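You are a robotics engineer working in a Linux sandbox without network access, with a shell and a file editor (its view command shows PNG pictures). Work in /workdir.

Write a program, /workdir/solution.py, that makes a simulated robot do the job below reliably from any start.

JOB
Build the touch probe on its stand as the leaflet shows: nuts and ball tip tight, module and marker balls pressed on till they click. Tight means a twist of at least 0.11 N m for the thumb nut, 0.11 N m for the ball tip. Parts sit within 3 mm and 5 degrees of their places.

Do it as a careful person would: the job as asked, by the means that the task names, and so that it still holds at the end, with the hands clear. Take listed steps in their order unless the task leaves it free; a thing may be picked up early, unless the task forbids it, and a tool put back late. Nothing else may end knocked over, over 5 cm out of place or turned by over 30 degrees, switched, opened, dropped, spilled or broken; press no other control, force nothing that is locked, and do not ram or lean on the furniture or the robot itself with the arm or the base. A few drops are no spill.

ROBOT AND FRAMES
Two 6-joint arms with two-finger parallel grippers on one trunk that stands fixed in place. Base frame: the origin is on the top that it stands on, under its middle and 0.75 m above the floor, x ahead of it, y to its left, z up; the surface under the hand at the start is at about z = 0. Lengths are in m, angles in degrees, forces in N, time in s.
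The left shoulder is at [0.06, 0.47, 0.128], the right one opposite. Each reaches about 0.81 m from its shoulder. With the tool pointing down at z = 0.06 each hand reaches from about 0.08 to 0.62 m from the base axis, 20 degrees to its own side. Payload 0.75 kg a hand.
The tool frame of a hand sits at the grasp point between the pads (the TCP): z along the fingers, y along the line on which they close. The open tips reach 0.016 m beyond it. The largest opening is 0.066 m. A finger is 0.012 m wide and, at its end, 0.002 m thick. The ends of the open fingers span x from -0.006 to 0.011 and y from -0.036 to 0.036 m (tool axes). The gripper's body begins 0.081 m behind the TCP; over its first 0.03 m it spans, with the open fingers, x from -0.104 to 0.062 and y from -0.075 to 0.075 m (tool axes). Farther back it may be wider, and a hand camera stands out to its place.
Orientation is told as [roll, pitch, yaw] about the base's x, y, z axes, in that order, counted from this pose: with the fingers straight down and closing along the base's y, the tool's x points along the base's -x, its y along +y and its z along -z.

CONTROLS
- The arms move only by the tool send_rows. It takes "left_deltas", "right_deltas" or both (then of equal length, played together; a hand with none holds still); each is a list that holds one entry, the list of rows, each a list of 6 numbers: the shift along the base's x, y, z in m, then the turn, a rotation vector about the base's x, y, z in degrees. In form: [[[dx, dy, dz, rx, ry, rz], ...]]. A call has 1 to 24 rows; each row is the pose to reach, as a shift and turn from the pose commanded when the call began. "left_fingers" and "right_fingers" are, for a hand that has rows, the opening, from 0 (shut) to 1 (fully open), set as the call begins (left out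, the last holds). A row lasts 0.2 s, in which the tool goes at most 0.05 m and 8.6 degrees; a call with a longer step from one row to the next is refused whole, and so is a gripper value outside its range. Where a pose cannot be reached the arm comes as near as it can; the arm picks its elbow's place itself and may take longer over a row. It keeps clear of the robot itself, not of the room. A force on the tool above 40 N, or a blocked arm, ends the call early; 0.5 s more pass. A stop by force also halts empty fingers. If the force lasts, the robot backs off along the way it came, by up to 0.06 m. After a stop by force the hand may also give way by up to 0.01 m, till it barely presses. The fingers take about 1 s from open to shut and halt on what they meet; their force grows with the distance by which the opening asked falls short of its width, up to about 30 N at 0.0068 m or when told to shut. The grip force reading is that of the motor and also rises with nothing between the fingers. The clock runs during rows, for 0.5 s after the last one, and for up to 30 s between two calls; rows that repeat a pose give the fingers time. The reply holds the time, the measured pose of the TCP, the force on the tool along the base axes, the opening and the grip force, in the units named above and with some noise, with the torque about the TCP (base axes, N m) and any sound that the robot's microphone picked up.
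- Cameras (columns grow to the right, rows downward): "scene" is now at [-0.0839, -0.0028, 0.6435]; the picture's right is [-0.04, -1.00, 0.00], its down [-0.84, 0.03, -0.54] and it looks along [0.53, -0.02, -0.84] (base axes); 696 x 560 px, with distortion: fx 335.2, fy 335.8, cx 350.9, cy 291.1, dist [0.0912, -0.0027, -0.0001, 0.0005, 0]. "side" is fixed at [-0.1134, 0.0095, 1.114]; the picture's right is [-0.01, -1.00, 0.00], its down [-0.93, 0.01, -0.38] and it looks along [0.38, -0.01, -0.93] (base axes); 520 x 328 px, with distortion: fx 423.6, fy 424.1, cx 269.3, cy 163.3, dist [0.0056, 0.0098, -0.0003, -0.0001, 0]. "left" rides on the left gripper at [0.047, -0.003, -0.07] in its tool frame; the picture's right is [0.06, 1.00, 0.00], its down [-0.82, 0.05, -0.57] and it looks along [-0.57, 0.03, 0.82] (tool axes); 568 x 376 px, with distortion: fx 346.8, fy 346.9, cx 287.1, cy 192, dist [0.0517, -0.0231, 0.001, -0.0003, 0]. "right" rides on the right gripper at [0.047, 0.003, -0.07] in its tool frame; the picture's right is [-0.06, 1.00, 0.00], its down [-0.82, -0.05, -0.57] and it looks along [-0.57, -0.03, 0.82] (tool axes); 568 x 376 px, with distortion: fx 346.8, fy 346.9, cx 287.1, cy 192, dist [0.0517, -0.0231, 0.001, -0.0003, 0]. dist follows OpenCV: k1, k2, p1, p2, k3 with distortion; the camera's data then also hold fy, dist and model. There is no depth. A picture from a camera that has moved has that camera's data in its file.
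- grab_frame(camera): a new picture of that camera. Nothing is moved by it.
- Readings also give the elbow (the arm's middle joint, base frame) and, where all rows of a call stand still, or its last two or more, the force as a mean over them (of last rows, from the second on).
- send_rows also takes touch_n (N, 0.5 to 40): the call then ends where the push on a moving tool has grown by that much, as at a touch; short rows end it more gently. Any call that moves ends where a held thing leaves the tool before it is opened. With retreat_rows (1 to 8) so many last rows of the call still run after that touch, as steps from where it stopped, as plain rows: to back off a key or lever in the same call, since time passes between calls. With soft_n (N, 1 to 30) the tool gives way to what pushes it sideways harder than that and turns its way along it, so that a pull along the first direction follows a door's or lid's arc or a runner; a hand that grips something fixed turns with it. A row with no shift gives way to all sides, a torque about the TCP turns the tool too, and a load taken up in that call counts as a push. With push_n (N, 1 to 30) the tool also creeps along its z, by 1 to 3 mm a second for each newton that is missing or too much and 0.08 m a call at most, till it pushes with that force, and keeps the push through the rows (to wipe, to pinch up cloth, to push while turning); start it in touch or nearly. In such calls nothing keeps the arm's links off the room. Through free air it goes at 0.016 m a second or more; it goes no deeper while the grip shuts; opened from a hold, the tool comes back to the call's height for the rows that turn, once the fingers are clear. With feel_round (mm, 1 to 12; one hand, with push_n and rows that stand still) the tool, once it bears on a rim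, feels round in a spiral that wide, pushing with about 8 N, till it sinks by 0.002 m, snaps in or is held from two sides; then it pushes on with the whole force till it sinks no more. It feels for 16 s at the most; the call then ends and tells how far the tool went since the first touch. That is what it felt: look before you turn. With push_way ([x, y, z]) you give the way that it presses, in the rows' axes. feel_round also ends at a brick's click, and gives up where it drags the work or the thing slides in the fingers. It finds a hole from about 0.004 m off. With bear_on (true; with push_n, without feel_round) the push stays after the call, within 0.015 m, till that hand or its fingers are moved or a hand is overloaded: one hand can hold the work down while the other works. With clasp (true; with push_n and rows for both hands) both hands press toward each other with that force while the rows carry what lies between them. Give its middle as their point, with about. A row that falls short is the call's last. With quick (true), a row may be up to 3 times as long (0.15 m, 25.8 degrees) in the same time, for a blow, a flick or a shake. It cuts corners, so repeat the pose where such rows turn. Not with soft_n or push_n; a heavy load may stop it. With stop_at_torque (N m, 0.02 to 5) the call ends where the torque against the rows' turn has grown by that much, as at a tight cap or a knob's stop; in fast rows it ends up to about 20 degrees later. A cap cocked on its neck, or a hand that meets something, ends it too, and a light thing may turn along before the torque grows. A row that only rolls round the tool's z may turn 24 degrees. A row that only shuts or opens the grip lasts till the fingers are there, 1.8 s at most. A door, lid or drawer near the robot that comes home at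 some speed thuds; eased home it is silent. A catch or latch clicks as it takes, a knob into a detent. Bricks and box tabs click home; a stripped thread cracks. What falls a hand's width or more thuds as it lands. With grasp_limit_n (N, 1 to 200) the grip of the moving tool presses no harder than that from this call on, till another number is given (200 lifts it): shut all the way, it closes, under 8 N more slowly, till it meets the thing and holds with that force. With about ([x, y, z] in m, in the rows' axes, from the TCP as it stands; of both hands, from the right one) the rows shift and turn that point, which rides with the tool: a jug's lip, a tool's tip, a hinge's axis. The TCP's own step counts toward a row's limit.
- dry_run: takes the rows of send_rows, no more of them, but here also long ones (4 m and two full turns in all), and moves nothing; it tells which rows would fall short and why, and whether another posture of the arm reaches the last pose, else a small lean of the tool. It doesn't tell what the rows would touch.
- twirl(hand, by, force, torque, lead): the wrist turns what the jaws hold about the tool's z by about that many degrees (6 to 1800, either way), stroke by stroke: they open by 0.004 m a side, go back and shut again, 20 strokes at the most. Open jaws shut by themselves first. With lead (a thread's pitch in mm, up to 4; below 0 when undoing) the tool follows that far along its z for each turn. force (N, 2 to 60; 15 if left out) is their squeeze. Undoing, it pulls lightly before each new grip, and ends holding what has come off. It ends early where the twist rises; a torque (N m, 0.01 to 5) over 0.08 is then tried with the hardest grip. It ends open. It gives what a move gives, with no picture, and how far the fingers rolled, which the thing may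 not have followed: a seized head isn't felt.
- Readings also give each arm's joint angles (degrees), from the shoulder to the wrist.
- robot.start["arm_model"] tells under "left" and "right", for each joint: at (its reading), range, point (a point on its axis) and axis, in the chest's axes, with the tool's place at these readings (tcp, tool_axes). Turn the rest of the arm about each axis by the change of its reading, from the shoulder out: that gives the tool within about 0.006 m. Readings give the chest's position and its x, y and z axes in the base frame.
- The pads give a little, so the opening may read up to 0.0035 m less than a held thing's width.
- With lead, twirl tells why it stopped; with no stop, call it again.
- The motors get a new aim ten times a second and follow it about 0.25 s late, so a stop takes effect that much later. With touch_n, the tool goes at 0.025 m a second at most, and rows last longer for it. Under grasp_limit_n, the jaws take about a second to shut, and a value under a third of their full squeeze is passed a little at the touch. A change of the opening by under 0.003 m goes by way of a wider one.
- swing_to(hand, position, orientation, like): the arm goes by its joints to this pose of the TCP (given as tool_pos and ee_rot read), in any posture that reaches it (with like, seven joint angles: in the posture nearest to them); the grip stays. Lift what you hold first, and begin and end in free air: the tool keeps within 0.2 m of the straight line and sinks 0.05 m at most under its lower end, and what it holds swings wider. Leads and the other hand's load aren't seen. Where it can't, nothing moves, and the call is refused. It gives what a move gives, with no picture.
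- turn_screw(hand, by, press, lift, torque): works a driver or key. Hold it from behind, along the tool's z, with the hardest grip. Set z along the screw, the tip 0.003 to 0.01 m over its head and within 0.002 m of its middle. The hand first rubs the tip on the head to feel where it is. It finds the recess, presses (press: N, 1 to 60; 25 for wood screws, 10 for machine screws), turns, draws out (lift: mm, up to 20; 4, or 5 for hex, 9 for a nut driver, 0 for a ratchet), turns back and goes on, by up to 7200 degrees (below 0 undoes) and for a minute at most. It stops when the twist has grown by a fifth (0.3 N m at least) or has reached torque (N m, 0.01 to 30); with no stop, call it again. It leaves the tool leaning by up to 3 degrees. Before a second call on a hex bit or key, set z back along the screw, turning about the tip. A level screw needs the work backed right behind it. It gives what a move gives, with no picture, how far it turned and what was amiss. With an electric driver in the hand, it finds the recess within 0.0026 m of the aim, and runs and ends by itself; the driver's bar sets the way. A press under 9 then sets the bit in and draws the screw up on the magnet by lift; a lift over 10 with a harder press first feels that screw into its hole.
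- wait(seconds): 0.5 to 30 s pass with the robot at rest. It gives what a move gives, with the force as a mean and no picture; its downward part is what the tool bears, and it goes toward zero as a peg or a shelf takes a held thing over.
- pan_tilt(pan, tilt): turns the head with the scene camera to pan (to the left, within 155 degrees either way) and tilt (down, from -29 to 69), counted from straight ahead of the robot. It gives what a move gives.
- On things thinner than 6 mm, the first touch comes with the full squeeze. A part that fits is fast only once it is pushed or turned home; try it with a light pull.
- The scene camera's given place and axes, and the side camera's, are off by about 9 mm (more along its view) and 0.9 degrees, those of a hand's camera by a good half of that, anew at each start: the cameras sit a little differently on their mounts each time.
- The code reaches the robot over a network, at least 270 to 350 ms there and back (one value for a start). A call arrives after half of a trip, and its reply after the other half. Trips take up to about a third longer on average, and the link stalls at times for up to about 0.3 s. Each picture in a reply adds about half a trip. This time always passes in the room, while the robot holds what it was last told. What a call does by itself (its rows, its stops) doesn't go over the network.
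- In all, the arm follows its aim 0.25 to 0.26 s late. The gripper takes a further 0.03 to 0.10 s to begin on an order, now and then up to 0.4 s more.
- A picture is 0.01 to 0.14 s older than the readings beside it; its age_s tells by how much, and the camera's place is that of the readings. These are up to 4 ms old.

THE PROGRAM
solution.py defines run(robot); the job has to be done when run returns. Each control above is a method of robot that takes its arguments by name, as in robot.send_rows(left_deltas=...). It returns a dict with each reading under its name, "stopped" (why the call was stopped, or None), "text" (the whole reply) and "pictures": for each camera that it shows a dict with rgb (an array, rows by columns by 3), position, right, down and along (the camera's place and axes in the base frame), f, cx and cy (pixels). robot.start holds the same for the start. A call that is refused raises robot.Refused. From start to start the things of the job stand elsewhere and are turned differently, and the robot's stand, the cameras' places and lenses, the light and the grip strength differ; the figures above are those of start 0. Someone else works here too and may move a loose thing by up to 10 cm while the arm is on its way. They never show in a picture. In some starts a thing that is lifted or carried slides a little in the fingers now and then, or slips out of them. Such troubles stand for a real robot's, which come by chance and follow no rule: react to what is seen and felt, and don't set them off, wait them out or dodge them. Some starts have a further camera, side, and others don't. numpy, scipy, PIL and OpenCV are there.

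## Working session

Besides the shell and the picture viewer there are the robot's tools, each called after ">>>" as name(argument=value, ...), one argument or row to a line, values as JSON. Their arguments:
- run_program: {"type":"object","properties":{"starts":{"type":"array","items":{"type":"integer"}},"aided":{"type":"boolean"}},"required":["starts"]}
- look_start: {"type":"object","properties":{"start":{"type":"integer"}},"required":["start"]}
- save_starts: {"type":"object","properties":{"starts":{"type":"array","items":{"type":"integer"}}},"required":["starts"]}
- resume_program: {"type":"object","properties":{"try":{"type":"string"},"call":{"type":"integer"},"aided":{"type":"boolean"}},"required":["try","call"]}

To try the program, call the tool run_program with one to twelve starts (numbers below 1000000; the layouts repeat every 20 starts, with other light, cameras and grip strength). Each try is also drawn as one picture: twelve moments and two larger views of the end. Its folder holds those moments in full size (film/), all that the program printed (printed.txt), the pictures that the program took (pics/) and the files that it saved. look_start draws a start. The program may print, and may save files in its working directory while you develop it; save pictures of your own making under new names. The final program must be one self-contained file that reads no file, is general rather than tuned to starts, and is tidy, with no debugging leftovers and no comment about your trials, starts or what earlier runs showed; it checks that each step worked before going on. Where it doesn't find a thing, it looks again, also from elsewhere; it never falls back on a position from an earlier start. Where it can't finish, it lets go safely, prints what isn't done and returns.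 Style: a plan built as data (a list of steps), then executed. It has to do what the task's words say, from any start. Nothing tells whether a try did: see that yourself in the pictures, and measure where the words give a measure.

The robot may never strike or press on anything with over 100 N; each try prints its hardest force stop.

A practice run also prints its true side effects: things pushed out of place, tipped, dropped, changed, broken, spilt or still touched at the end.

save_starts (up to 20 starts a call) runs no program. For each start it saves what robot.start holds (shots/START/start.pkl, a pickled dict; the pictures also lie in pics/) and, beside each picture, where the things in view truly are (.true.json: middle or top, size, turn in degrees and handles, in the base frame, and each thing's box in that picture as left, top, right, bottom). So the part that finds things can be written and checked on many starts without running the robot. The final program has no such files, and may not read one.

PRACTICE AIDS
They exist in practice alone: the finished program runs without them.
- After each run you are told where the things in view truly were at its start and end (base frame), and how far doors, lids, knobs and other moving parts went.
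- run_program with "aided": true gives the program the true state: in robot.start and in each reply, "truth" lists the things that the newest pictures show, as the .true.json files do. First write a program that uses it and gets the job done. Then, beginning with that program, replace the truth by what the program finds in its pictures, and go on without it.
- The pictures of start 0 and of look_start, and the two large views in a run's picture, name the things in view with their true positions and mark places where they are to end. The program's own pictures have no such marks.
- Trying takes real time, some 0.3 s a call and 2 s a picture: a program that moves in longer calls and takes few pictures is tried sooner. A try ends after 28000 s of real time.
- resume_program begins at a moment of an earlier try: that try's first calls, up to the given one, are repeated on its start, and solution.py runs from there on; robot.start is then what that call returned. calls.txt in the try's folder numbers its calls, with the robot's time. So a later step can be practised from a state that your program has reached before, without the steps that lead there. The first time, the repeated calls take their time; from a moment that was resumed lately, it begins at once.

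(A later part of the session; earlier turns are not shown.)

```bash
cd /workdir && cat src/d_vision.py src/e_arm.py
```

```text
from c_parts import *

# ---------------------------------------------------------------- pictures

FINGER_COVER = np.array([[8.1, 0, 16.3], [8.3, 1.7, 14.3], [17.6, 22.5, -32], [23.3, 20, -43.7],
                         [23.3, 60, -43.7], [-25, 90, -46], [-24, 6, -46], [-1.7, -0.2, 14.6]])
SCORE = attrgetter("score")
Trace = namedtuple("Trace", "points pixels normals weights patches areas colours")


def doubts(place, lean, spin=None):
    """The covariance of a pose in base axes, from its likely errors of place, lean and spin."""
    return np.diag(np.r_[np.ones(3) * place, lean, lean, lean if spin is None else spin] ** 2)


class Picture:
    """A camera's picture, with the means to match shapes against it."""

    def __init__(self, shot, pose=None):
        self.rgb = np.asarray(shot["rgb"], np.uint8)
        self.focal = np.array([shot["f"], shot.get("fy", shot["f"])])
        self.centre = np.array([shot["cx"], shot["cy"]])
        self.lens = np.array(shot.get("dist", np.zeros(5)), float)
        self.pose = frame(1000 * np.array(shot["position"]), shot["along"], shot["right"]) if pose is None else pose
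        self.clear = np.ones(self.rgb.shape[:2], np.uint8)

    @property
    def eye(self):
        return self.pose[:3, 3]

    def cover_fingers(self, tool, opening):
        for side in (-1, 1):
            outline = self.pixels(moved(tool, (FINGER_COVER + opening / 2 * Y) * [1, side, 1]))
            cv2.fillPoly(self.clear, [np.round(outline).astype(np.int32)], 0)
        self.clear = cv2.erode(self.clear, np.ones((5, 5), np.uint8))

    def pixels(self, points):
        local = (points - self.eye) @ self.pose[:3, :3]
        flat = local[..., :2] / np.maximum(local[..., 2:], 1)
        square = np.minimum(np.sum(flat ** 2, -1, keepdims=True), 2.5)
        return flat * (1 + square * (self.lens[0] + square * self.lens[1])) * self.focal + self.centre

    def ground(self, pixels, height):
        """Where the rays through the pixels reach a height."""
        matrix = np.array([[self.focal[0], 0, self.centre[0]], [0, self.focal[1], self.centre[1]], [0, 0, 1]])
        flat = cv2.undistortPoints(np.asarray(pixels, float).reshape(-1, 1, 2), matrix, self.lens)[:, 0]
        rays = np.c_[flat, np.ones(len(flat))] @ self.pose[:3, :3].T
        return self.eye + rays * (height - self.eye[2]) / np.minimum(rays[:, 2:], -0.01)

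    def scale(self, point):
        """Pixels to the millimetre at a point."""
        return self.focal[0] / max((point - self.eye) @ self.pose[:3, 2], 1)

    def shows(self, points, others=()):
        """Which of the points lie in the picture, hidden neither by the fingers nor by other things."""
        column, row = np.round(self.pixels(points)).astype(int).T
        shown = (column > 2) & (column < self.clear.shape[1] - 3) & (row > 2) & (row < self.clear.shape[0] - 3)
        shown[shown] = self.clear[row[shown], column[shown]] > 0
        for other in others:
            near = shown & (norm(np.cross(unit(points - self.eye), other.middle - self.eye)) < other.kind.shape.size)
            if near.any():
                shown[near] = ~other.hides(self.eye, points[near], 0.3)
        return shown

    @cached_property
    def cast(self):
        """The camera's colour cast, taken from the white table cloth."""
        colours = self.rgb[self.clear > 0][::7] + 1.0
        low, high = np.percentile(colours[:, 2], [75, 93])
        cloth = np.median(colours[(colours[:, 2] >= low) & (colours[:, 2] <= high)], 0)
        return cloth / cloth.mean()

    @cached_property
    def smooth(self):
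        """The picture, rid of some noise and scaled so that the table cloth is grey and about 200 bright."""
        image = cv2.GaussianBlur((self.rgb / self.cast).astype(np.float32), (0, 0), 0.6)
        return image * np.float32(200 / (np.percentile(image[self.clear > 0][::7].max(1), 85) + 1))

    def grain(self, blur):
        """The direction of the edges, as cosine and sine of twice its angle; zero where there are none."""
        blurred = cv2.GaussianBlur(self.smooth, (0, 0), blur)
        across, down = cv2.Sobel(blurred, -1, 1, 0) / 8, cv2.Sobel(blurred, -1, 0, 1) / 8
        a, b, c = (across ** 2).mean(2), (down ** 2).mean(2), (across * down).mean(2)
        return np.array([a - b, 2 * c]) / (a + b + (blurred.mean(2) + 30) / np.float32(18 * blur))

    @cached_property
    def layers(self):
        """The coarse grain, followed by how much each pixel looks like each colour."""
        return np.concatenate([(100 * self.grain(1.3)).astype(np.int8), colour_layers(self.smooth / 200)]) * (self.clear > 0)

    def trace(self, thing, others=()):
        """The edges of a thing that should show (points, pixels, normals, weights), and its patches."""
        edges, weights, patches, areas, colours = thing.kind.shape.aspect(moved(inv(thing.pose), self.eye))
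        points, patches = moved(thing.pose, edges[:, :3]), moved(thing.pose, patches)
        edge_shown, patch_shown = np.split(
            self.shows(np.r_[points, patches], [other for other in others if other is not thing]), [len(points)])
        points, ahead = points[edge_shown], 0.1 * edges[edge_shown, 3:] @ thing.pose[:3, :3].T
        pixels = self.pixels(points)
        runs = self.pixels(points + ahead) - pixels
        foreshortened = np.minimum(norm(runs) / (0.08 * self.scale(thing.middle)), 1)
        return Trace(points, pixels, unit(runs)[:, ::-1] * [-1, 1], weights[edge_shown] * foreshortened,
                     self.pixels(patches[patch_shown]), areas[patch_shown], colours[patch_shown])

    def tally(self, layers, pixels, weights, reach):
        """The weighted sum of the layers' values at the pixels, for every shift within reach."""
        spots = np.round(pixels[:, ::-1]).astype(int)
        low, high, shape = spots.min(0) - reach, spots.max(0) + reach + 1, np.array(self.clear.shape)
        inside = tuple(slice(a, b) for a, b in zip(np.maximum(low, 0), high))
        padding = np.maximum([-low, high - shape], 0).T.ravel()
        total = 0
        for layer in set(layers):
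            kernel = np.zeros(high - low - 2 * reach, np.float32)
            np.add.at(kernel, tuple((spots[layers == layer] - low - reach).T), weights[layers == layer])
            window = cv2.copyMakeBorder(self.layers[layer][inside].astype(np.float32), *padding, cv2.BORDER_CONSTANT)
            total = total + cv2.matchTemplate(window, kernel, cv2.TM_CCORR) / 100
        return total

    def scores(self, thing, offsets, others=(), play=0.0):
        """How well a thing's edges and colours match at each of some offsets, give or take the play."""
        trace = self.trace(thing, others)
        if len(trace.pixels) < 12 or not len(trace.patches):
            return np.zeros(len(offsets))
        a, b = trace.normals.T
        share = trace.weights / (trace.weights.sum() + 6)
        totals = np.sqrt(np.bincount(trace.colours, trace.areas))
        shifts = np.round(self.pixels(thing.middle + offsets) - self.pixels(thing.middle)).astype(int).clip(-700, 700)
        reach = np.abs(shifts).max() + 2
        edges = self.tally(np.repeat([0, 1], len(share)), np.r_[trace.pixels, trace.pixels],
                           np.r_[share * (a * a - b * b), share * 2 * a * b], reach)
        tint = self.tally(trace.colours + 2, trace.patches, trace.areas / totals[trace.colours] / totals.sum(), reach)
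        scores = (0.1 + 0.9 * edges) * (0.6 + 0.4 * tint)
        scores = cv2.dilate(scores, np.ones((1 + 2 * round(play * self.scale(thing.middle)),) * 2, np.uint8))
        return scores[shifts[:, 1] + reach, shifts[:, 0] + reach]

    def edge_offsets(self, pixels, normals, reach):
        """How far along each normal the likeliest edge lies, and how clear it is."""
        steps = np.arange(-int(2 * reach) - 2, int(2 * reach) + 3) / 2
        profile = 0
        for aside in (-1.2, 0, 1.2):
            spots = (pixels + aside * normals[:, ::-1] * [-1, 1])[:, None] + normals[:, None] * steps[:, None]
            profile = profile + cv2.remap(self.smooth, spots.astype(np.float32), None, cv2.INTER_CUBIC,
                                          borderMode=cv2.BORDER_REPLICATE) / 3
        slope = norm(profile[:, 2:] - profile[:, :-2]) / np.sqrt((profile.mean((1, 2))[:, None] + 30) / 55)
        before, here, after, steps = slope[:, :-2], slope[:, 1:-1], slope[:, 2:], steps[2:-2]
        merit = ((here >= before) & (here > after) & (here > 2)) * np.sqrt(here) * np.exp(-(steps / reach) ** 2)
        best = np.arange(len(pixels)), merit.argmax(1)
        between = (before - after)[best] / np.minimum((before - 2 * here + after)[best], -1e-6) / 4
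        return steps[best[1]] + np.clip(between, -1, 1), (merit[best] > 0) * here[best] ** 2 / (here[best] ** 2 + 16)

    def fit(self, things, doubt, others=(), reach=4.0, pivot=None):
        """The motion that lays the things' edges on those of the picture, the doubt left, and the share that fits."""
        pivot = things[0].middle if pivot is None else pivot
        others = [other for other in others if other not in things]
        step, prior = np.zeros(6), np.linalg.inv(doubt)
        for span in np.geomspace(reach, 1.5, 7):
            shifted = [Thing(thing.kind, about(pivot, step) @ thing.pose) for thing in things]
            traces = [self.trace(thing, shifted + others) for thing in shifted]
            points, pixels, normals, weights = (np.concatenate([trace[i] for trace in traces]) for i in range(4))
            if len(points) < 12:
                return np.eye(4), doubt, 0.0
            offsets, clarity = self.edge_offsets(pixels, normals, span)
            trust = weights * clarity / (1 + (3 * offsets / span) ** 2) ** 2 / (0.5 * span) ** 2
            rates = np.array([np.sum((self.pixels(moved(about(pivot + step[:3], way), points)) - pixels) * normals, 1)
                              for way in 0.01 * np.eye(6)]) / 0.01
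            known = prior + (rates * trust) @ rates.T
            step = step + np.linalg.solve(known, rates @ (trust * offsets) - prior @ step)
        fitting = weights * np.sqrt(clarity) * np.exp(-(offsets / 1.1) ** 2)
        return about(pivot, step), np.linalg.inv(known), fitting.sum() / (weights.sum() + 3)


def colour_layers(image):
    """How much each pixel looks like each colour, from -100 to 100."""
    def rising(value, low, high):
        return np.clip(200 * (value - low) / (high - low) - 100, -100, 100).astype(np.int8)

    logs, bright = np.log(image + 0.08), image.max(2)
    red, blue = logs[..., 0] - logs[..., 1], logs[..., 2] - logs[..., 1]
    grey = rising(np.hypot(red, blue), 0.3, 0.12)
    tests = {DARK: [rising(bright, 0.65, 0.35), grey],
             METAL: [75 + rising(bright, 1.0, 0.65) // 4, rising(bright, 0.08, 0.25), np.maximum(grey, -50)],
             WHITE: [rising(bright, 0.4, 0.7), grey],
             TEAL: [rising(red, -0.05, -0.3), rising(blue, -0.25, -0.1), rising(blue, 0.3, 0.15)],
             GREEN: [rising(red, -0.05, -0.25), rising(blue, -0.08, -0.25)],
             RED: [rising(red, 0.35, 0.65), rising(red + blue, 0.1, 0.4)],
             BRASS: [rising(blue, -0.35, -0.6), rising(red, -0.1, 0.05)],
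             BLUE: [rising(blue, -0.05, 0.2), rising(blue + red, -0.25, -0.05)],
             WOOD: [rising(red - blue, 0.12, 0.3), rising(bright, 0.2, 0.5)]}
    return np.array([np.min(tests[colour], 0) for colour in sorted(tests)])


def matches(kind, poses, pictures, reach, heights=(0,), others=(), play=0.0):
    """Shifts a kind of thing from each pose to where the pictures match it best; the best comes first."""
    scale = max(picture.scale(poses[0][:3, 3]) for picture in pictures)
    across = np.linspace(-reach, reach, 2 * min(int(reach * scale) + 1, 70) + 1)
    offsets = np.stack(np.meshgrid(across, across, heights), -1).reshape(-1, 3)
    straying = 0.01 * (norm(offsets) / (reach + 1)) ** 2
    found = []
    for pose in poses:
        scores = np.mean([picture.scores(Thing(kind, pose), offsets, others, play) for picture in pictures], 0)
        found.append(Thing(kind, shift(*offsets[np.argmax(scores - straying)]) @ pose, scores.max()))
    return sorted(found, key=lambda thing: -thing.score)
from d_vision import *

# ---------------------------------------------------------------- arms
# Joint angles are counted from the arm stretched level along the base's x axis: waist, shoulder,
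# elbow, forearm roll, wrist pitch and wrist roll.

JOINT_LOW = np.array([-165, -175, 21, -165, 14, -165])
JOINT_HIGH = np.array([165, -12, 150, 165, 121, 165])
STICTION = np.array([0.09, 0.75, 0.2, 0.12, 0.1, 0.1])  # how far a moving joint trails its command
SAG = np.array([0, -0.8, -0.4, 0, 0, 0])  # how far the command has to lead a joint for the arm's weight
STIFFNESS = np.array([43, 265, 227, 78, 37, 10.4])  # newton metres to the radian
LIFTING, SWING = np.array([0, -2, 0, 0, 0, 0]), np.array([0.5, 0, -0.6, 0.6, 0.9, 0.6])
LANDING_LAG = -np.sign(LIFTING + SWING) * STICTION
ROLL = np.eye(6)[5]
WIDEST = 66.0
FINGER_TIP = 15.5
TOUCH, BLOCKED = 5.5, 16  # forces, in newtons, that tell of a touch and of something in the way
ROW_UNITS = np.array([0.001, 0.001, 0.001, 1, 1, 1])


class Mishap(Exception):
    """A move was stopped, or the hand lost what it held."""


class Linkage:
    """The kinematics of one arm."""

    def __init__(self, start, side):
        model = start["arm_model"][side]
        points = 1000 * (np.array(model["point"] + [model["tcp"]]) + start["chest position"])[[1, 3, 5, 7]]
        self.shoulder = points[0]
        self.upper, self.fore, self.hand = np.linalg.norm(np.diff(points, axis=0), axis=1)

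    def frames(self, q):
        elbow = shift(*self.shoulder) @ spun(2, q[0]) @ spun(1, q[1]) @ shift(self.upper)
        wrist = elbow @ spun(1, q[2]) @ shift(self.fore)
        tool = wrist @ spun(0, q[3]) @ spun(1, q[4]) @ spun(0, q[5]) @ shift(self.hand) @ spun(1, 90)
        return elbow, wrist, tool

    def tool(self, q):
        return self.frames(q)[2]

    def solve(self, pose):
        """The joint angles for a tool pose, with the elbow up; they may lie outside the joints' range."""
        reach = pose[:3, 3] - self.hand * pose[:3, 2] - self.shoulder
        bend = np.arccos(np.clip((reach @ reach - self.upper ** 2 - self.fore ** 2)
                                 / (2 * self.upper * self.fore), -1, 1))
        rise = (np.arctan2(reach[2], np.hypot(*reach[:2]))
                + np.arctan2(self.fore * np.sin(bend), self.upper + self.fore * np.cos(bend)))
        rest = spun(1, (rise - bend) / RAD) @ spun(2, -bearing(reach)) @ pose @ spun(1, -90)
        return np.array([bearing(reach) * RAD, -rise, bend, np.arctan2(rest[1, 0], -rest[2, 0]),
                         np.arccos(np.clip(rest[0, 0], -1, 1)), np.arctan2(rest[0, 1], rest[0, 2])]) / RAD

    def leeway(self, q, opening):
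        """About how many degrees the joints are from the end of their range, or the hand from the robot's body."""
        spare = np.minimum(q - JOINT_LOW, JOINT_HIGH - q).min()
        if spare < 0:
            return spare
        balls = hand_balls(round(opening))
        centres = moved(self.tool(q), balls[:, :3])
        from_base = outside(norm((centres - self.shoulder)[:, :2]) - 110, np.abs(centres[:, 2] - 70))
        from_mast = norm(centres[:, :2]) - 30
        return min(spare, (np.minimum(from_base, from_mast) - balls[:, 3] - 12).min() / 3)


@lru_cache(maxsize=None)
def hand_balls(opening):
    """Balls (centre and radius, in the tool's frame) that fill the hand."""
    finger = []
    for depth, count in ((1.2, 4), (4, 4), (8, 4), (13, 4), (19, 3), (27, 3), (37, 3), (50, 3), (68, 2)):
        radius, inner = 0.9 + 0.175 * min(depth, 58), opening / 2 + 0.1 * min(depth, 50)
        back, front = -1.5 - 0.365 * min(depth, 58), 8.4 + 0.28 * min(depth, 58)
        for size, number in [(radius, count)] + [(2.5, 2)] * (radius > 3):
            finger += [[x, inner + size, FINGER_TIP - depth, size] for x in np.linspace(back + size, front - size, number)]
    rail = [[x, y, -97, 16] for x in (-7, 7) for y in range(-60, 61, 20)]
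    rail += [[x, y, -87, 6] for x in (-15, 15) for y in (-69, 69)]
    camera = [[49, 0, -74, 19], [63, -14, -66, 9], [63, 14, -66, 9], [35, 0, -92, 10]]
    bracket = [[-50, 0, -120, 20], [-84, -9, -114, 22], [-84, 9, -114, 22]]
    wrist = [[0, 0, z, 34] for z in (-130, -165, -200)]
    return np.r_[finger, np.array(finger) * [1, -1, 1, 1], rail, camera, bracket, wrist]


class Arm:
    """One arm with its hand camera. Poses are true ones: the readings as corrected by calibration."""

    def __init__(self, robot, side):
        self.robot, self.side = robot, side
        self.linkage = Linkage(robot.start, side)
        self.clicked = False  # whether a catch was heard to take, and not to come loose since
        self.read(robot.start)
        self.sag, self.landings = SAG, 0
        self.aim, self.astray = self.q + SAG, True  # the commanded joint angles, and whether the robot's differ
        self.given_mount = inv(self.linkage.tool(self.q)) @ Picture(robot.start["pictures"][side]).pose
        self.set_errors(np.zeros(18))
        self.load, self.grip = None, None
        self.casts = []

    def set_errors(self, errors):
        """Takes the errors of the joints' zeros, of the camera's mount and of the shoulder's place."""
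        self.offsets = errors[:6]
        self.mount = self.given_mount @ nudge(errors[6:12])
        self.footing = about(self.linkage.shoulder, errors[12:])

    def tool(self, q):
        return self.footing @ self.linkage.tool(q + self.offsets)

    def solve(self, pose):
        return self.linkage.solve(inv(self.footing) @ pose) - self.offsets

    def nearest(self, pose):
        """Joint angles within their range that come near to a pose."""
        q = self.solve(pose)
        return np.clip(q + max(JOINT_LOW[2] - q[2], 0) * np.array([0, -0.5, 1, 0, -0.5, 0]), JOINT_LOW, JOINT_HIGH)

    @property
    def pose(self):
        return self.tool(self.q)

    @property
    def holding(self):
        return self.load is not None and self.opening > 3

    @property
    def push(self):
        """The force with which the hand bears down."""
        return self.force[2]

    @property
    def yaw(self):
        """The way in which the hand camera looks."""
        return bearing(-self.pose[:3, 0])

    def balls(self, q, opening):
        """Balls that fill the hand and the forearm at these joint angles."""
        elbow, wrist, tool = (self.footing @ link for link in self.linkage.frames(q + self.offsets))
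        hand = hand_balls(round(opening))
        forearm = np.c_[np.linspace(elbow[:3, 3], wrist[:3, 3], 6)[2:-1], np.full(3, 38)]
        return np.r_[np.c_[moved(tool, hand[:, :3]), hand[:, 3]], forearm]

    def read(self, reply):
        pose = shift(*(1000 * np.array(reply[self.side + "_tool_pos"])))
        pose[:3, :3] = Rotation.from_euler("xyz", reply[self.side + "_ee_rot"], degrees=True).as_matrix()
        self.q = self.linkage.solve(pose @ DOWN)
        self.opening = 1000 * reply[self.side + "_opening"]
        self.force = np.array(reply[self.side + "_ft_force"])
        sound = str(reply.get("heard"))
        self.clicked = "pop" not in sound and (self.clicked or "snap" in sound or "click" in sound)
        self.reply = reply
        if reply.get("stopped") or "out of reach" in reply["text"]:
            self.aim, self.astray = self.q + SAG, True

    def renew_aim(self):
        """Tells the robot the commanded pose, from which it counts the rows."""
        pose, self.astray = self.linkage.tool(self.aim), False
        angles = Rotation.from_matrix((pose @ inv(DOWN))[:3, :3]).as_euler("xyz", degrees=True)
        try:
            self.read(self.robot.swing_to(hand=self.side, position=(pose[:3, 3] / 1000).tolist(),
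                                          orientation=angles.tolist(), like=self.reply[self.side + "_joint angles"]))
        except self.robot.Refused:
            self.astray = True

    def send(self, aims, opening=None, **options):
        """Plays a list of commanded joint angles as rows; tells whether they ran without the stop asked for."""
        fingers = {} if opening is None else {self.side + "_fingers": float(np.clip(opening / WIDEST, 0, 1))}
        while len(aims):
            if self.astray:
                self.renew_aim()
            aims = [row for start, end in zip([self.aim, *aims], aims) for row in self.rows_between(start, end)]
            start, batch, aims = self.linkage.tool(self.aim), aims[:24], aims[24:]
            rows = [(step_between(start, self.linkage.tool(aim)) * ROW_UNITS).tolist() for aim in batch]
            reply = self.robot.send_rows(**{self.side + "_deltas": [rows]}, **fingers, **options)
            stopped, self.aim = reply["stopped"], batch[-1]
            self.read(reply)
            if (self.load and not self.holding) or (stopped and not options):
                raise Mishap
            if stopped:
                return False
        return True

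    def rows_between(self, start, end):
        """Splits a step into ones that a row may take."""
        if np.allclose(start[:5], end[:5]):
            count = 1 + int(abs(end[5] - start[5]) / 23)
        else:
            step = step_between(self.linkage.tool(start), self.linkage.tool(end))
            count = 1 + int(max(norm(step[:3]) / 45, max(norm(step[3:]), np.abs(end - start).max() / 2) / 8.2))
        stops = np.linspace(start, end, 1 + count)
        return [end] if count == 1 else [row for pair in zip(stops, stops[1:]) for row in self.rows_between(*pair)]

    def paced(self, way, pace):
        """Rows along a way through joint angles, with a gentle start and end."""
        fine = np.concatenate([np.linspace(a, b, 12) for a, b in zip(way, way[1:])])
        poses = [self.linkage.tool(q) for q in fine]
        steps = np.array([step_between(a, b) for a, b in zip(poses, poses[1:])])
        length = np.r_[0, np.cumsum(np.maximum(norm(steps[:, :3]) / pace, norm(steps[:, 3:]) / 8) + 1e-9)]
        speeds = np.full(1, 0.25)
        while speeds.sum() < length[-1]:
            count = np.arange(len(speeds) + 1)
            speeds = np.minimum(np.minimum(0.4 * (count + 1), 0.3 * (count[::-1] + 0.7)), 1)
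        marks = np.cumsum(speeds) * length[-1] / speeds.sum()
        return list(np.array([np.interp(marks, length, joint) for joint in fine.T]).T)

    def move(self, way, opening=None, pace=45.0):
        """Goes by way of the given joint angles, with commands that allow for the joints' friction."""
        change = way[-1] - (self.q if len(way) == 1 else way[-2])
        lead = self.sag + np.where(np.abs(change) > 0.03, np.sign(change) * STICTION, 0)
        self.landings = 0
        self.send(self.paced([self.aim] + [q + lead for q in way], pace), opening)

    def back_off(self, offset, opening=None):
        """Goes a short way in a straight line."""
        shares = np.linspace(0, 1, 2 + int(norm(offset) / 14))
        self.move([self.nearest(shift(*(share * offset)) @ self.pose) for share in shares], opening, 12)

    def advance(self, pose):
        """Goes to a pose along the fingers' direction, in stages that tell how far the joints lag."""
        for back in (90, 55, 28, 0):
            wanted = self.nearest(pose @ shift(z=-back))
            self.move([wanted], pace=12)
            self.sag = self.sag + 0.7 * (wanted - self.q).clip(-1, 1)

    def land(self, pose, opening=None, free=True):
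        """Swings up and comes straight down to a pose; returns by how much the fingertips miss it.

        The joints then always arrive from the same side, so they lag much as they did the last time.
        Where the way may not be free, only the miss to the side tells of that lag.
        """
        rows = [self.nearest(shift(z=16 * share) @ pose) + share * LIFTING + self.sag + LANDING_LAG
                for share in (1, 0.7, 0.45, 0.27, 0.14, 0.06, 0)]
        self.send(rows[:1] * (1 if self.push < TOUCH - 1 else 4) + [rows[0] + SWING] * 2 + rows, opening)
        miss = moved(self.pose, FINGER_TIP * Z) - moved(pose, FINGER_TIP * Z)
        self.landings += 1
        if self.astray or (free and norm(self.force) > BLOCKED):
            raise Mishap
        if free:
            self.sag = self.sag + max(self.landings ** -0.7, 0.4) * (self.nearest(pose) - self.q)
        else:
            self.sag = self.sag + 0.35 * (self.solve(shift(*-miss[:2].clip(-2, 2)) @ self.pose) - self.q)
        self.sag = self.sag.clip(SAG - 1.8, SAG + 1.8)
        return miss

    def lower(self, depth):
        """Goes on straight down."""
        way = [self.aim + self.solve(shift(z=-down) @ self.pose) - self.q for down in np.linspace(0, depth, 4)]
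        self.send(self.paced(way, 5))

    def press(self, spot, force):
        """Presses down by so many newtons more with a spot of the tool."""
        heights = np.array([moved(self.tool(self.q + joint), spot)[2] for joint in 0.01 * np.eye(6)])
        levers = (heights - moved(self.pose, spot)[2]) / (0.01 * RAD) / 1000
        self.send(np.linspace(self.aim, self.aim - force * levers / STIFFNESS / RAD, 4)[1:])

    def relax(self):
        """Takes the strain out of the arm."""
        self.send(np.linspace(self.aim, self.q + self.sag, 4)[1:])

    def set_fingers(self, opening, **options):
        self.send([self.aim] * 2, opening, **options)

    def look(self):
        picture = Picture(self.robot.grab_frame(camera=self.side)["pictures"][self.side])
        picture.arm, picture.q = self, self.linkage.solve(picture.pose @ inv(self.given_mount))
        self.q = picture.q
        picture.pose = self.pose @ self.mount
        picture.cover_fingers(self.pose, self.opening)
        self.casts = (self.casts + [picture.cast])[:15]
        picture.cast = np.median(self.casts, 0)
        return picture
```

```bash
cd /workdir && cat src/f_world.py src/g_calibrate.py
```

```text
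from e_arm import *

# ---------------------------------------------------------------- the workplace

WORK_DEPTHS = (20, 110), (195, 218)  # heights, and the free room behind the stand's middle at each
MAST = Kind("mast", Shape([Cone(DARK, 58, 0, 25), Cone(DARK, 25, 25, 700)]))
ARM_BASE = Kind("arm base", Shape([Cone(DARK, 107, 0, 82), Cone(DARK, 75, 82, 150)]))
CAMERA, LINE_OF_SIGHT = np.array([47, 0, -70]), np.array([-0.53, 0, 0.848])  # in the tool's frame


def view_pose(point, yaw, lean, spot):
    """The tool pose that has a point at a spot of its frame. A lean above zero makes the camera look steeper."""
    return shift(*point) @ spun(2, yaw) @ spun(1, lean) @ DOWN @ shift(*-np.asarray(spot, float))


class World:
    """What stands where, and how to move among it."""

    def __init__(self, robot):
        self.robot = robot
        self.arms = [Arm(robot, side) for side in ("left", "right")]
        self.fixtures = [Thing(MAST, np.eye(4))] + [Thing(ARM_BASE, shift(*arm.linkage.shoulder[:2]))
                                                    for arm in self.arms]
        self.stand, self.parts, self.boards = None, [], []
        self.seat = None  # the one that is being filled
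        self.phantoms = []  # things that weren't there on a closer look
        self.fallen = set()  # the kinds of which a part has been out of the hand where it wasn't meant to be
        self.latched = set()  # the seats in which a part has clicked
        self.leads = []  # places round which to look for missing parts
        self.tried = []  # the tool poses in which a hand has gone for a part
        self.busy = set(self.arms)
        self.chance = np.random.default_rng(0)

    @property
    def assembly(self):
        return [part for part in self.parts if part.seat or part is self.stand]

    @property
    def loose(self):
        return [part for part in self.parts if part not in self.assembly]

    def lacking(self, kind):
        return KIT[kind] - sum(part.kind is kind for part in self.parts)

    def lose(self, part):
        self.parts.remove(part)
        self.leads.append(part.middle)

    def host(self, seat):
        return next(part for part in self.assembly if part.kind is seat.host)

    def place(self, seat, height=0.0):
        return shift(z=height) @ self.host(seat).pose @ seat.pose

    def in_seat(self, kind, point, within):
        """A list that holds the pose in which a part rests in the seat being filled, if that is near a point."""
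        poses = [self.place(self.seat, self.seat.rest)] if self.seat and self.seat.kind is kind else []
        return [pose for pose in poses if norm((pose[:3, 3] - point)[:2]) < within]

    def whim(self, size):
        """A random amount, so that a thing tried again isn't tried in just the same way."""
        return self.chance.uniform(-size, size)

    def nearest_arm(self, point):
        return min(self.arms, key=lambda arm: norm(point - arm.linkage.shoulder))

    def floor(self, point):
        """The height of the table, board or level of the stand at a point."""
        column = point * [1, 1, 0] + np.arange(0, 65, 0.5)[:, None] * Z
        return max([0] + [column[thing.distance(column) < 0.2, 2].max(initial=0) for thing in self.boards + self.assembly
                          if max(norm((point - thing.middle)[:2]), 40) < thing.kind.shape.radius])

    def hovering(self, thing):
        """How far a thing seems to be above the floor beneath it."""
        feet = [min(moved(thing.pose, solid.corners), key=Z.dot) for solid in thing.kind.shape.solids]
        return min(foot[2] - self.floor(foot) for foot in feet)

    def gaps(self, balls, ignore=()):
        """The gap between a set of balls and each thing near them, the table first."""
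        gaps = [(balls[:, 2] - balls[:, 3]).min()]
        for thing in self.fixtures + self.boards + self.parts:
            near = balls[norm(balls[:, :3] - thing.middle) - balls[:, 3] < thing.kind.shape.size + 20]
            if len(near) and thing not in ignore:
                gaps.append((thing.distance(near[:, :3]) - near[:, 3]).min())
        return np.array(gaps)

    def overreach(self, balls):
        """How far the balls that are low enough to meet something reach beyond the work area."""
        low = balls[balls[:, 2] - balls[:, 3] < 270]
        if self.stand is None or not len(low):
            return 0.0
        depths = low[:, 0] + low[:, 3] - self.stand.pose[0, 3]
        return max((depths - np.interp(low[:, 2], *WORK_DEPTHS)).max(), 0.0)

    def swept(self, arm, way, opening):
        """The balls of the hand and of its load all along a way."""
        stops = [way[0]] + [q for a, b in zip(way, way[1:])
                            for q in np.linspace(a, b, 2 + int(np.abs(b - a) @ [0.6, 0.6, 0.4, 0.3, 0.3, 0.1]))[1:]]
        balls = [arm.balls(q, opening) for q in stops]
        if arm.load:
            corners = moved(arm.grip, arm.load.kind.shape.corners[::3])
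            balls += [np.c_[moved(arm.tool(q), corners), np.zeros(len(corners))] for q in stops]
        return np.concatenate(balls)

    def travel(self, arm, pose, opening=None):
        """Takes the tool to a pose by the lowest way that is clear, after parking the other arm."""
        self.clear_hands(arm)
        self.busy = {arm}
        self.fly(arm, pose, opening)

    def clear_hands(self, but=None):
        """Parks the arms."""
        for arm in self.arms:
            if arm in self.busy and arm is not but:
                x, y, _ = arm.linkage.shoulder
                self.fly(arm, shift(x + 190, y, 260) @ DOWN)
                self.busy.remove(arm)
        return True

    def fly(self, arm, pose, opening=None):
        ends = [arm.q, arm.nearest(pose)]
        widest, ignore = max(arm.opening, opening or 0), [arm.load]
        at_ends = np.concatenate([self.swept(arm, [q], widest) for q in ends])
        wanted = min(18, self.gaps(at_ends, ignore).min() - 2)
        heights = [arm.linkage.frames(q)[1][2, 3] for q in ends]
        for height in [0, *np.arange(min(heights) + 40, 480, 40), 480]:
            rise, fall = ([arm.nearest(shift(z=z) @ arm.tool(q))
                           for z in np.linspace(0, max(height - start, 0), 4)[1:] if z > 0]
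                          for q, start in zip(ends, heights))
            way = [*rise, *fall[::-1], ends[1]]
            balls = self.swept(arm, [arm.q] + way, widest)
            if self.gaps(balls, ignore).min() >= wanted and self.overreach(balls) <= self.overreach(at_ends) + 8:
                break
        arm.move(way, opening)

    def viewpoint(self, arm, point, distance, yaw, lean, screens=()):
        """The reachable view of a point, past the screens, that is nearest to the wished yaw and lean, or None."""
        options = sorted(itertools.product(range(-180, 180, 20), range(-50, 31, 10)),
                         key=lambda option: abs(option[0]) + 2.5 * abs(option[1] - lean))
        for turned, leaned in options:
            pose = view_pose(point, yaw + turned, leaned, CAMERA + distance * LINE_OF_SIGHT)
            q = arm.solve(pose)
            if arm.linkage.leeway(q, WIDEST) > 4 and not any(one.hides(moved(pose, CAMERA), point[None], 7) for one in screens):
                balls = arm.balls(q, WIDEST)
                if self.gaps(balls).min() > 14 and self.overreach(balls) <= self.overreach(np.r_[point, 10][None]):
                    return pose
        return self.viewpoint(arm, point, distance, yaw, lean) if screens else None

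    def look_from(self, arm, pose):
        self.travel(arm, pose, WIDEST)
        return arm.look()

    def look_at(self, arm, point, distance, yaw, lean, screens=()):
        """A list that holds a picture of a point, or nothing if the arm has no view of it."""
        pose = self.viewpoint(arm, point, distance, yaw, lean, screens)
        return [] if pose is None else [self.look_from(arm, pose)]
from f_world import *

# ---------------------------------------------------------------- calibration
# The arms' readings are off by some degrees, so each arm learns its errors from views of the stand.

LIKELY_ERRORS = np.repeat([2.0, 2.0, 4.0, 0.6, 1.5, 0.3], 3)
STAND_VIEWS = (  # distance, yaw from the arm's own direction, lean
    (330, 0, 0), (250, 0, 20), (230, 60, 0), (210, 130, 10), (230, 0, -20), (200, -60, 0), (230, -130, 10), (190, 0, 10))
FINGER_EDGES = np.array([[[6.7, 0.19, 15.9], [-0.2, -0.11, 14.9]], [[8.6, 2.31, 12.9], [14.67, 16.0, -17.65]],
                         [[-2.2, -0.02, 13.2], [-14.8, 3.52, -21.2]]])


def find_stand(world):
    """Finds the stand with the head camera, which is turned elsewhere if it doesn't show it."""
    world.clear_hands()
    for head in (None, (0, 55), (25, 50), (-25, 50)):
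        if head:
            world.robot.pan_tilt(pan=head[0], tilt=head[1])
        picture = Picture(world.robot.grab_frame(camera="scene")["pictures"]["scene"])
        guesses = itertools.product((200, 330, 460), (-195, -65, 65, 195), range(-40, 50, 10))
        best = matches(STAND, [shift(x, y) @ spun(2, yaw) for x, y, yaw in guesses], [picture], 70)[0]
        best = matches(STAND, [best.pose], [picture], 15)[0]
        if best.score > 0.4:
            world.stand = Thing(STAND, best.pose)
            world.parts = [world.stand]
            return True
    return False


def sight_stand(picture, stand, slack):
    """The stand's pose as a picture has it, searched within the slack, and the share of its edges that fits."""
    along, rolls = picture.pose[:3, 2], np.linspace(-1, 1, 7) * slack / 8
    poses = [about(stand.middle, np.r_[depth * along, roll * along]) @ stand.pose
             for roll in rolls for depth in (-slack / 4, 0, slack / 4)]
    fits = []
    for guess in matches(STAND, poses, [picture], slack)[:3]:
        for reach in (8, 4):
            motion, _, share = picture.fit([guess], doubts(15, 5), reach=reach)
            guess.pose = motion @ guess.pose
        fits.append(guess.pose)
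    turned = [Thing(STAND, pose @ spun(2, yaw)) for pose in fits for yaw in range(0, 360, 90)]
    fits = [(picture.fit([thing], doubts(5, 2), reach=2.5), thing) for thing in turned]
    (motion, _, share), thing = max(fits, key=lambda fit: fit[0][2])
    return motion @ thing.pose, share


def sight_fingers(arm, pictures):
    """The camera's mount as the fingers' edges tell it, from the mean of some pictures."""
    mean = copy(pictures[0])
    mean.smooth, mean.pose = np.mean([picture.smooth for picture in pictures], 0), arm.mount
    mean.clear = np.ones_like(mean.clear)
    edges = [line_points(*((edge + arm.opening / 2 * Y) * [1, side, 1])) for edge in FINGER_EDGES for side in (-1, 1)]
    fingers = Thing(Kind("fingers", Shape([Ball(DARK, 0.1, 0)], edges)), np.eye(4))
    motion, _, share = mean.fit([fingers], doubts(3, 0.15), reach=14, pivot=mean.eye)
    return inv(motion) @ arm.mount if share > 0.6 else None


def adjust(world, sightings, mounts):
    """Sets the arms' errors and the stand's pose so that they agree with all that was seen."""
    first = world.stand.pose

    def misses(values):
        world.stand.pose = shift(*values[:2]) @ first @ spun(2, values[2])
        for arm, errors in zip(world.arms, values[3:].reshape(2, -1)):
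            arm.set_errors(errors * LIKELY_ERRORS)
        lifted = shift(z=50)
        seen = [step_between(world.stand.pose @ lifted, arm.tool(q) @ arm.mount @ pose @ lifted)
                for arm, q, pose in sightings]
        seen += [step_between(inv(mount), inv(arm.mount)) * [3, 3, 3, 1, 1, 1] for arm, mount in mounts.items()]
        return np.r_[(np.array(seen) / np.repeat([0.3, 0.12], 3)).ravel(), values[3:]]

    rough = least_squares(misses, np.zeros(39), max_nfev=8).x
    return misses(least_squares(misses, rough, loss="soft_l1", f_scale=1.5, max_nfev=12).x)


def calibrate(world):
    """Learns each arm's errors; tells whether both arms saw the stand well enough."""
    sightings, mounts = [], {}
    for arm in world.arms:
        pictures, count = [], 0
        for distance, yaw, lean in STAND_VIEWS:
            target = world.stand.pose[:3, 3] + 30 * Z
            yaw += bearing(target - arm.linkage.shoulder)
            pose = world.viewpoint(arm, target, distance if count else 330, yaw, lean)
            if pose is None:
                continue
            pictures.append(world.look_from(arm, pose))
            seen, share = sight_stand(pictures[-1], world.stand, (70, 30, 30, 16)[min(count, 3)])
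            quarter = 90 * round(rotvec(inv(world.stand.pose) @ seen)[2] / 90)
            if not sightings:
                world.stand.pose, quarter = world.stand.pose @ spun(2, quarter), 0
            if share > 0.5 and not quarter:
                count += 1
                sightings.append((arm, arm.q, inv(pictures[-1].pose) @ seen))
                adjust(world, sightings, mounts)
        mount = sight_fingers(arm, pictures)
        if mount is not None:
            mounts[arm] = mount
        if count < 4:
            return False
    adjust(world, sightings, mounts)
    return True
```

```bash
cd /workdir && cat src/h_survey.py src/i_inspect.py
```

```text
from g_calibrate import *

# ---------------------------------------------------------------- finding the parts

SURVEY = (  # where the left hand looks (x, y) and with which yaw; the right hand mirrors it
    (210, 50, -80), (480, 50, -50), (350, 150, -80), (500, 260, -60), (220, 260, -100), (350, 380, -80),
    (220, 480, -100), (360, 560, -80), (500, 480, -50), (500, 550, 50), (360, 480, 80), (220, 550, 90),
    (220, 320, 90), (360, 260, 70), (510, 350, 30), (490, 120, -10), (210, 90, 20))
TABLE = np.stack(np.meshgrid(np.arange(640.0, 64, -1), np.arange(680.0, -680, -1), [0.0], indexing="ij"), -1)[:, :, 0]
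SIGNAL_COLOURS = {MODULE: GREEN, STEM: RED, BUSH: TEAL, NUT: BRASS}
LOOK_ALIKES = (TIP, CELL, MARKER)
ASKEW = (30, 60, 120, 150)  # tilts of a part that has fallen against something
LIKELY, SURE = 0.3, 0.5  # scores of a match that is worth a closer look, and of one that leaves no doubt


def table_map(pictures, images, height, steepness):
    """Lays images, one for each picture, on the table; the greater the steepness, the more steep views count."""
    total, weight = 0, np.zeros(TABLE.shape[:2], np.float32)
    coarse = cv2.resize(TABLE, None, fx=0.125, fy=0.125, interpolation=cv2.INTER_AREA) + height * Z
    for picture, image in zip(pictures, images):
        share = ((picture.eye[2] - height) / norm(coarse - picture.eye)) ** steepness
        pixels, share = (cv2.resize(layer.astype(np.float32), weight.shape[::-1])
                         for layer in (picture.pixels(coarse), share))
        share *= cv2.remap(picture.clear, pixels, None, cv2.INTER_NEAREST)
        laid = cv2.remap(image, pixels, None, cv2.INTER_LINEAR, borderMode=cv2.BORDER_REPLICATE)
        total, weight = total + np.atleast_3d(laid) * share[..., None], weight + share
    return total / (weight[..., None] + 1e-30), weight > 1e-9


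def overview(pictures):
    """A picture of the table as from far above, put together from the given ones."""
    image, seen = table_map(pictures, [picture.smooth for picture in pictures], 8, 20)
    picture = Picture(dict(rgb=image.clip(0, 255), f=10000, cx=0, cy=0), frame(TABLE[0, 0] + 10008 * Z, -Z, -Y))
    picture.smooth, picture.clear = image, cv2.erode(seen.astype(np.uint8), np.ones((5, 5), np.uint8))
    return picture


def oddness(picture):
    """How much each pixel differs from its surroundings."""
    small = cv2.resize(picture.smooth.clip(0, 255).astype(np.uint8), None, fx=0.25, fy=0.25)
    usual = cv2.resize(cv2.medianBlur(small, 13), picture.clear.shape[::-1])
    return np.minimum(np.abs(picture.smooth - usual).max(2), 60) / 60


def peaks(response, least, count):
    """The places on the table where a response is greatest."""
    response = cv2.GaussianBlur(response.astype(np.float32), (0, 0), 4)
    rows, columns = np.nonzero((response >= cv2.dilate(response, np.ones((15, 15), np.uint8))) & (response > least))
    return TABLE[rows, columns][np.argsort(-response[rows, columns])[:count]]


def resting_poses(world, kind, point, tilts=None, step=20):
    """Poses in which a kind of thing may rest, with its middle over a point."""
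    poses = []
    for lean in tilts or kind.rests:
        if lean % 180:
            turns = [spun(2, yaw) @ spun(1, lean) @ spun(2, spin)
                     for yaw in range(0, 180 if kind.reversible and lean == 90 else 360, step)
                     for spin in range(0, kind.period or 1, 90 if kind.period == 180 else 20)]
        else:
            turns = [spun(2, yaw) @ spun(1, lean)
                     for yaw in np.arange(0, kind.period or 1, min(15, 300 / kind.shape.radius))]
        for rotation in turns:
            thing = Thing(kind, rotation)
            poses.append(shift(*(point - thing.middle)[:2], world.floor(point) - thing.bottom) @ rotation)
    return poses


def best_views(world, pictures, point, size, count=3):
    """The pictures that show a place best: near, whole, and from different sides."""
    around = point + size * np.r_[heading(np.arange(0, 360, 60)), [Z]] + (world.floor(point) + 8) * Z
    shown = {picture: picture.shows(around, world.assembly).mean() for picture in pictures}
    chosen = []
    for _ in range(count):
        def merit(picture):
            apart = min([angle_between(picture.eye - point, other.eye - point) for other in chosen] + [35])
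            return shown[picture] ** 3 * (apart + 8) * (min(angle_between(picture.eye - point, Z), 30) + 25) \
                * picture.scale(point) ** 1.5
        left = [picture for picture in pictures if picture not in chosen and shown[picture] > 0.6]
        chosen += sorted(left, key=merit)[-1:]
    return chosen


def overlaps(thing, others, slack=12):
    """Whether a thing takes up the room of another, give or take some slack in height."""
    core = moved(thing.pose, 0.5 * (thing.kind.shape.corners[::4] + thing.kind.shape.middle))
    return any(other.distance(core + (other.middle - thing.middle).clip(-slack, slack) * Z).min() < 0 for other in others)


def large_things(world, above, kind):
    """The best match for a large, flat kind of thing in each stretch of the table."""
    return [matches(kind, resting_poses(world, kind, np.array([340, y, 0]), [0])[::1 + 5 * (kind in (RING, PLATE))],
                    [above], 270 - 0.75 * kind.shape.radius)[0] for y in range(-440, 441, 220)]


def find_boards(world, pictures, above):
    for board in sorted(large_things(world, above, BOARD), key=lambda board: -board.score):
        if board.score > 0.42 and not overlaps(board, world.boards):
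            board.pose = above.fit([board], np.diag([9, 9, 1e-4, 1e-4, 1e-4, 4]))[0] @ board.pose
            turns = [board.pose @ spun(2, yaw) for yaw in range(0, 360, 90)]
            near = best_views(world, pictures, board.middle, 90, 4) or [above]
            world.fixtures.append(max((matches(kind, turns, near, 3, play=0.8)[0] for kind in PEGS),
                                      key=lambda pegs: pegs.score))
            world.boards.append(board)


def plausibility(world, thing):
    """A factor for a match's score, by how likely a part is to be found so."""
    fallen, lean = thing.kind in world.fallen, tilt(thing.pose)
    mistaken = sum(thing.kind is phantom.kind and norm(thing.middle - phantom.middle) < 20 for phantom in world.phantoms)
    return ((1 if lean < 10 else 0.92 if fallen or lean < 100 else 0.7) * 0.85 ** min(mistaken, 3)
            * (0.9 if world.overreach(np.r_[thing.middle, 0][None]) else 1))


def find_parts(world, pictures, above):
    """Adds to the world those parts that it lacks and the pictures show."""
    def places(kind, thorough):
        if kind in SIGNAL_COLOURS:
            layer = above.layers[SIGNAL_COLOURS[kind] + 2].astype(np.float32)
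            points = peaks(layer - cv2.morphologyEx(layer, cv2.MORPH_OPEN, np.ones((41, 41))), 30, 16)
        else:
            points = peaks(odd, 0.15, 200) if thorough or not kind.bulky else []
        points = [point for point in points if world.overreach(np.r_[point, 0][None]) < 90
                  and min(thing.distance(point + 10 * Z) for thing in world.parts + world.fixtures[:3]) > 3]
        return points + [thing.middle * [1, 1, 0] for thing in (large_things(world, above, kind) if kind.bulky else [])]

    def on_stand(kind):
        """Places on the stand and close beside it."""
        across = np.arange(-4, 5) * 1.6 * reach(kind)
        grid = np.array(list(itertools.product(across, across, [0])))
        return moved(world.stand.pose, grid[norm(grid) < 80 + kind.shape.size]) * [1, 1, 0]

    def reach(kind):
        return np.clip(0.8 * kind.shape.size, 13, 20)

    def recognise(kind, point, tilts):
        views = best_views(world, pictures, point, 0.8 * kind.shape.radius, 4)
        if len(views) < 2:
            return []
        near = [other for other in world.parts if norm((other.middle - point)[:2]) < 150]
        poses = resting_poses(world, kind, point, tilts, 20 if len(tilts) < 4 else 30)
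        poses = poses[::1 + 4 * (kind in (RING, PLATE))] + world.in_seat(kind, point, 25)
        found = matches(kind, poses, views, reach(kind), (-8, -4, 0, 4, 8), near, 0.8)
        for thing in found[:10]:
            thing.score *= plausibility(world, thing)
        return sorted(found[:10], key=lambda thing: -thing.score)[:4]

    def candidates(kind, thorough):
        tilts = kind.rests if thorough and (kind in world.fallen or not kind.bulky) else [0]
        found = [thing for point in places(kind, thorough) for thing in recognise(kind, point, tilts)]
        if thorough and kind in world.fallen:
            found += [thing for point in on_stand(kind) for thing in recognise(kind, point, kind.rests + ASKEW)]
        return found

    def has_room(thing):
        seated = tilt(thing.pose) < 10 and world.in_seat(thing.kind, thing.middle, 6)
        return not overlaps(thing, world.loose) and (seated or not overlaps(thing, world.assembly, 0))

    odd = table_map(pictures, [oddness(picture) for picture in pictures], 13, 2)[0]
    for thorough in (False, True):
        for kinds in ((RING, PLATE, STAR), SIGNAL_COLOURS, LOOK_ALIKES):
            found = [thing for kind in kinds if world.lacking(kind) for thing in candidates(kind, thorough)]
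            for thing in sorted(found, key=lambda thing: -thing.score):
                if thing.score > (LIKELY if thorough else SURE) and world.lacking(thing.kind) and has_room(thing):
                    world.parts.append(thing)


def survey(world):
    """Looks over the whole table with both hands and finds the loose parts anew."""
    pictures = []
    for arm in sorted(world.arms, key=lambda arm: arm not in world.busy):
        side = np.sign(arm.linkage.shoulder[1])
        for x, y, yaw in SURVEY:
            pictures += world.look_at(arm, np.array([x, side * y, 0]), 300, side * yaw + world.whim(25), 10)
    above = overview(pictures)
    if not world.boards:
        find_boards(world, pictures, above)
    world.parts = world.assembly
    find_parts(world, pictures, above)
from h_survey import *

# ---------------------------------------------------------------- looking closely


def leaning_poses(world, kind, point):
    """Poses in which a kind of thing may lean on a board's edge, with its middle over a point."""
    poses = []
    for board, side in itertools.product(world.boards, (X, Y, -X, -Y)):
        outward = board.pose[:3, :3] @ side
        beyond = (point - board.middle) @ outward - BOARD.shape.corners[:, 0].max()
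        if abs(beyond) < kind.shape.radius + 4 and board.distance(point) < kind.shape.radius + 6:
            poses += [about(point + 6 * Z, np.r_[0, 0, 3 - world.floor(point) * 0.7, lean * np.cross(Z, outward)]) @ pose
                      for lean in ((8,) if kind.bulky else (14, 26, 38))
                      for pose in resting_poses(world, kind, point, [0])]
    return poses


def track(thing, picture, doubt, others, reach):
    """Fits a thing's pose to one more picture; returns the doubt left and the share of its edges that fits."""
    others = [other for other in others if other is not thing]
    thing.pose = matches(thing.kind, [thing.pose], [picture], reach, others=others)[0].pose
    doubt = doubt + doubts(1.5, 0.1)
    motion, doubt, share = picture.fit([thing], doubt, others, reach=4 + thing.kind.shape.size / 15)
    thing.pose = motion @ thing.pose
    thing.score = picture.scores(thing, np.zeros((1, 3)), others)[0]
    return doubt, share


def judge(world, part, pictures, kind):
    """The likeliest pose of a kind of thing in a part's place, from some close pictures."""
    def weigh(poses, lean_doubt, favour):
        for guess in matches(kind, poses, pictures, 9, (-8, -4, 0, 4, 8), others, play=0.6)[:3] if poses else []:
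            doubt, marks = doubts(1.5, lean_doubt, 8), []
            for picture in 2 * pictures:
                doubt, share = track(guess, picture, doubt, others, 2.5)
                marks.append((guess.score, share, picture.trace(guess, others).weights.sum()))
            guess.score, share, outline = np.mean(marks[len(pictures):], 0)
            footing = 0.7 if guess.bottom < -6 else np.interp(abs(world.hovering(guess)), (2, 6), (1, 0.92))
            merits[guess] = favour * footing * (guess.score + 2 * share) * outline ** 0.15

    point, merits = part.middle * [1, 1, 0], {}
    others = [other for other in world.parts if other is not part and norm(other.middle - part.middle) < 150]
    leaning, tumbled = leaning_poses(world, kind, point), kind in world.fallen or part.tries > 2
    weigh(resting_poses(world, kind, point, [0], 12), 3 if leaning else 0.4, 1.15)
    weigh(leaning, 8, 1.05)
    weigh(world.in_seat(kind, point, 15), 2, 1.25)
    for lean in kind.rests[1:]:
        if lean < 180 or tumbled:
            weigh(resting_poses(world, kind, point, [lean], 12), 8, 1)
    if kind is MODULE or part.tries > 1:
        weigh(resting_poses(world, kind, point, [12], 45), 8, 1.05)
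    if tumbled:
        weigh(resting_poses(world, kind, point, ASKEW, 30), 10, 1)
        weigh([part.pose], 10, 1)
    if tumbled and kind in (RING, STAR):
        best = max(merits, key=merits.get).pose
        for side in (best, best @ kind.flip):
            weigh([side @ spun(2, spin) for spin in range(0, kind.period, 4)], 3, 1.15 if tilt(side) < 90 else 1.05)
    return max(merits, key=merits.get)


def mistaken(world, part, score, pictures):
    """Whether a part turns out to be one of another kind, which is then noted there."""
    kinds = [kind for kind in LOOK_ALIKES
             if kind is not part.kind and sum(other.kind is kind for other in world.assembly) < KIT[kind]]
    if part.kind in LOOK_ALIKES and kinds and score < SURE + 0.05:
        rival = max((judge(world, part, pictures, kind) for kind in kinds), key=SCORE)
        if rival.score > score + 0.08:
            if not world.lacking(rival.kind):
                for doubted in sorted((other for other in world.loose if other.kind is rival.kind), key=SCORE)[:1]:
                    world.parts.remove(doubted)
            world.parts += [rival] * bool(world.lacking(rival.kind))
            return True
    return False


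def close_view(world, arm, part, yaw, lean):
    screens = [other for other in world.parts if 9 < other.distance(part.middle) < 100]
    return world.viewpoint(arm, part.middle, 135 + 2 * part.kind.shape.size, yaw + world.whim(10), lean, screens)


def inspect(world, arm, part, yaw):
    """Looks closely at a loose part from two sides and notes its pose; forgets it if it isn't there."""
    pictures = []
    for turned, lean in ((80, -20), (0, 0), (-80, -10), (150, 0)):
        pose = close_view(world, arm, part, yaw + turned, lean) if len(pictures) < 2 else None
        if pose is not None and all(angle_between(moved(pose, CAMERA) - part.middle, picture.eye - part.middle) > 20
                                    for picture in pictures):
            pictures.append(world.look_from(arm, pose))
    verdict = judge(world, part, pictures, part.kind) if pictures else part
    if verdict.score < LIKELY + 0.05 or (pictures and mistaken(world, part, verdict.score, pictures)):
        world.lose(part)
        world.phantoms.append(part)
        return False
    part.pose, part.score = verdict.pose, verdict.score
    return True


def look_around(world, point):
    """Looks for missing parts round a point, with both hands if it is near the stand."""
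    near_stand = norm((point - world.stand.middle)[:2]) < 100
    pictures = []
    for arm in sorted(world.arms, key=lambda arm: arm not in world.busy) if near_stand else [world.nearest_arm(point)]:
        for turned in (60, 0, -60) if near_stand else (100, 35, -35, -100):
            yaw = bearing(point - arm.linkage.shoulder) + turned + world.whim(15)
            pictures += world.look_at(arm, point * [1, 1, 0], 320, yaw, 10)
    if pictures:
        find_parts(world, pictures, overview(pictures))


def search(world, kind):
    """Looks for a missing part where it was last seen, or else all over the table."""
    if world.leads:
        look_around(world, world.leads.pop())
    else:
        survey(world)
        world.leads = [world.stand.middle] * bool(world.lacking(kind))
```

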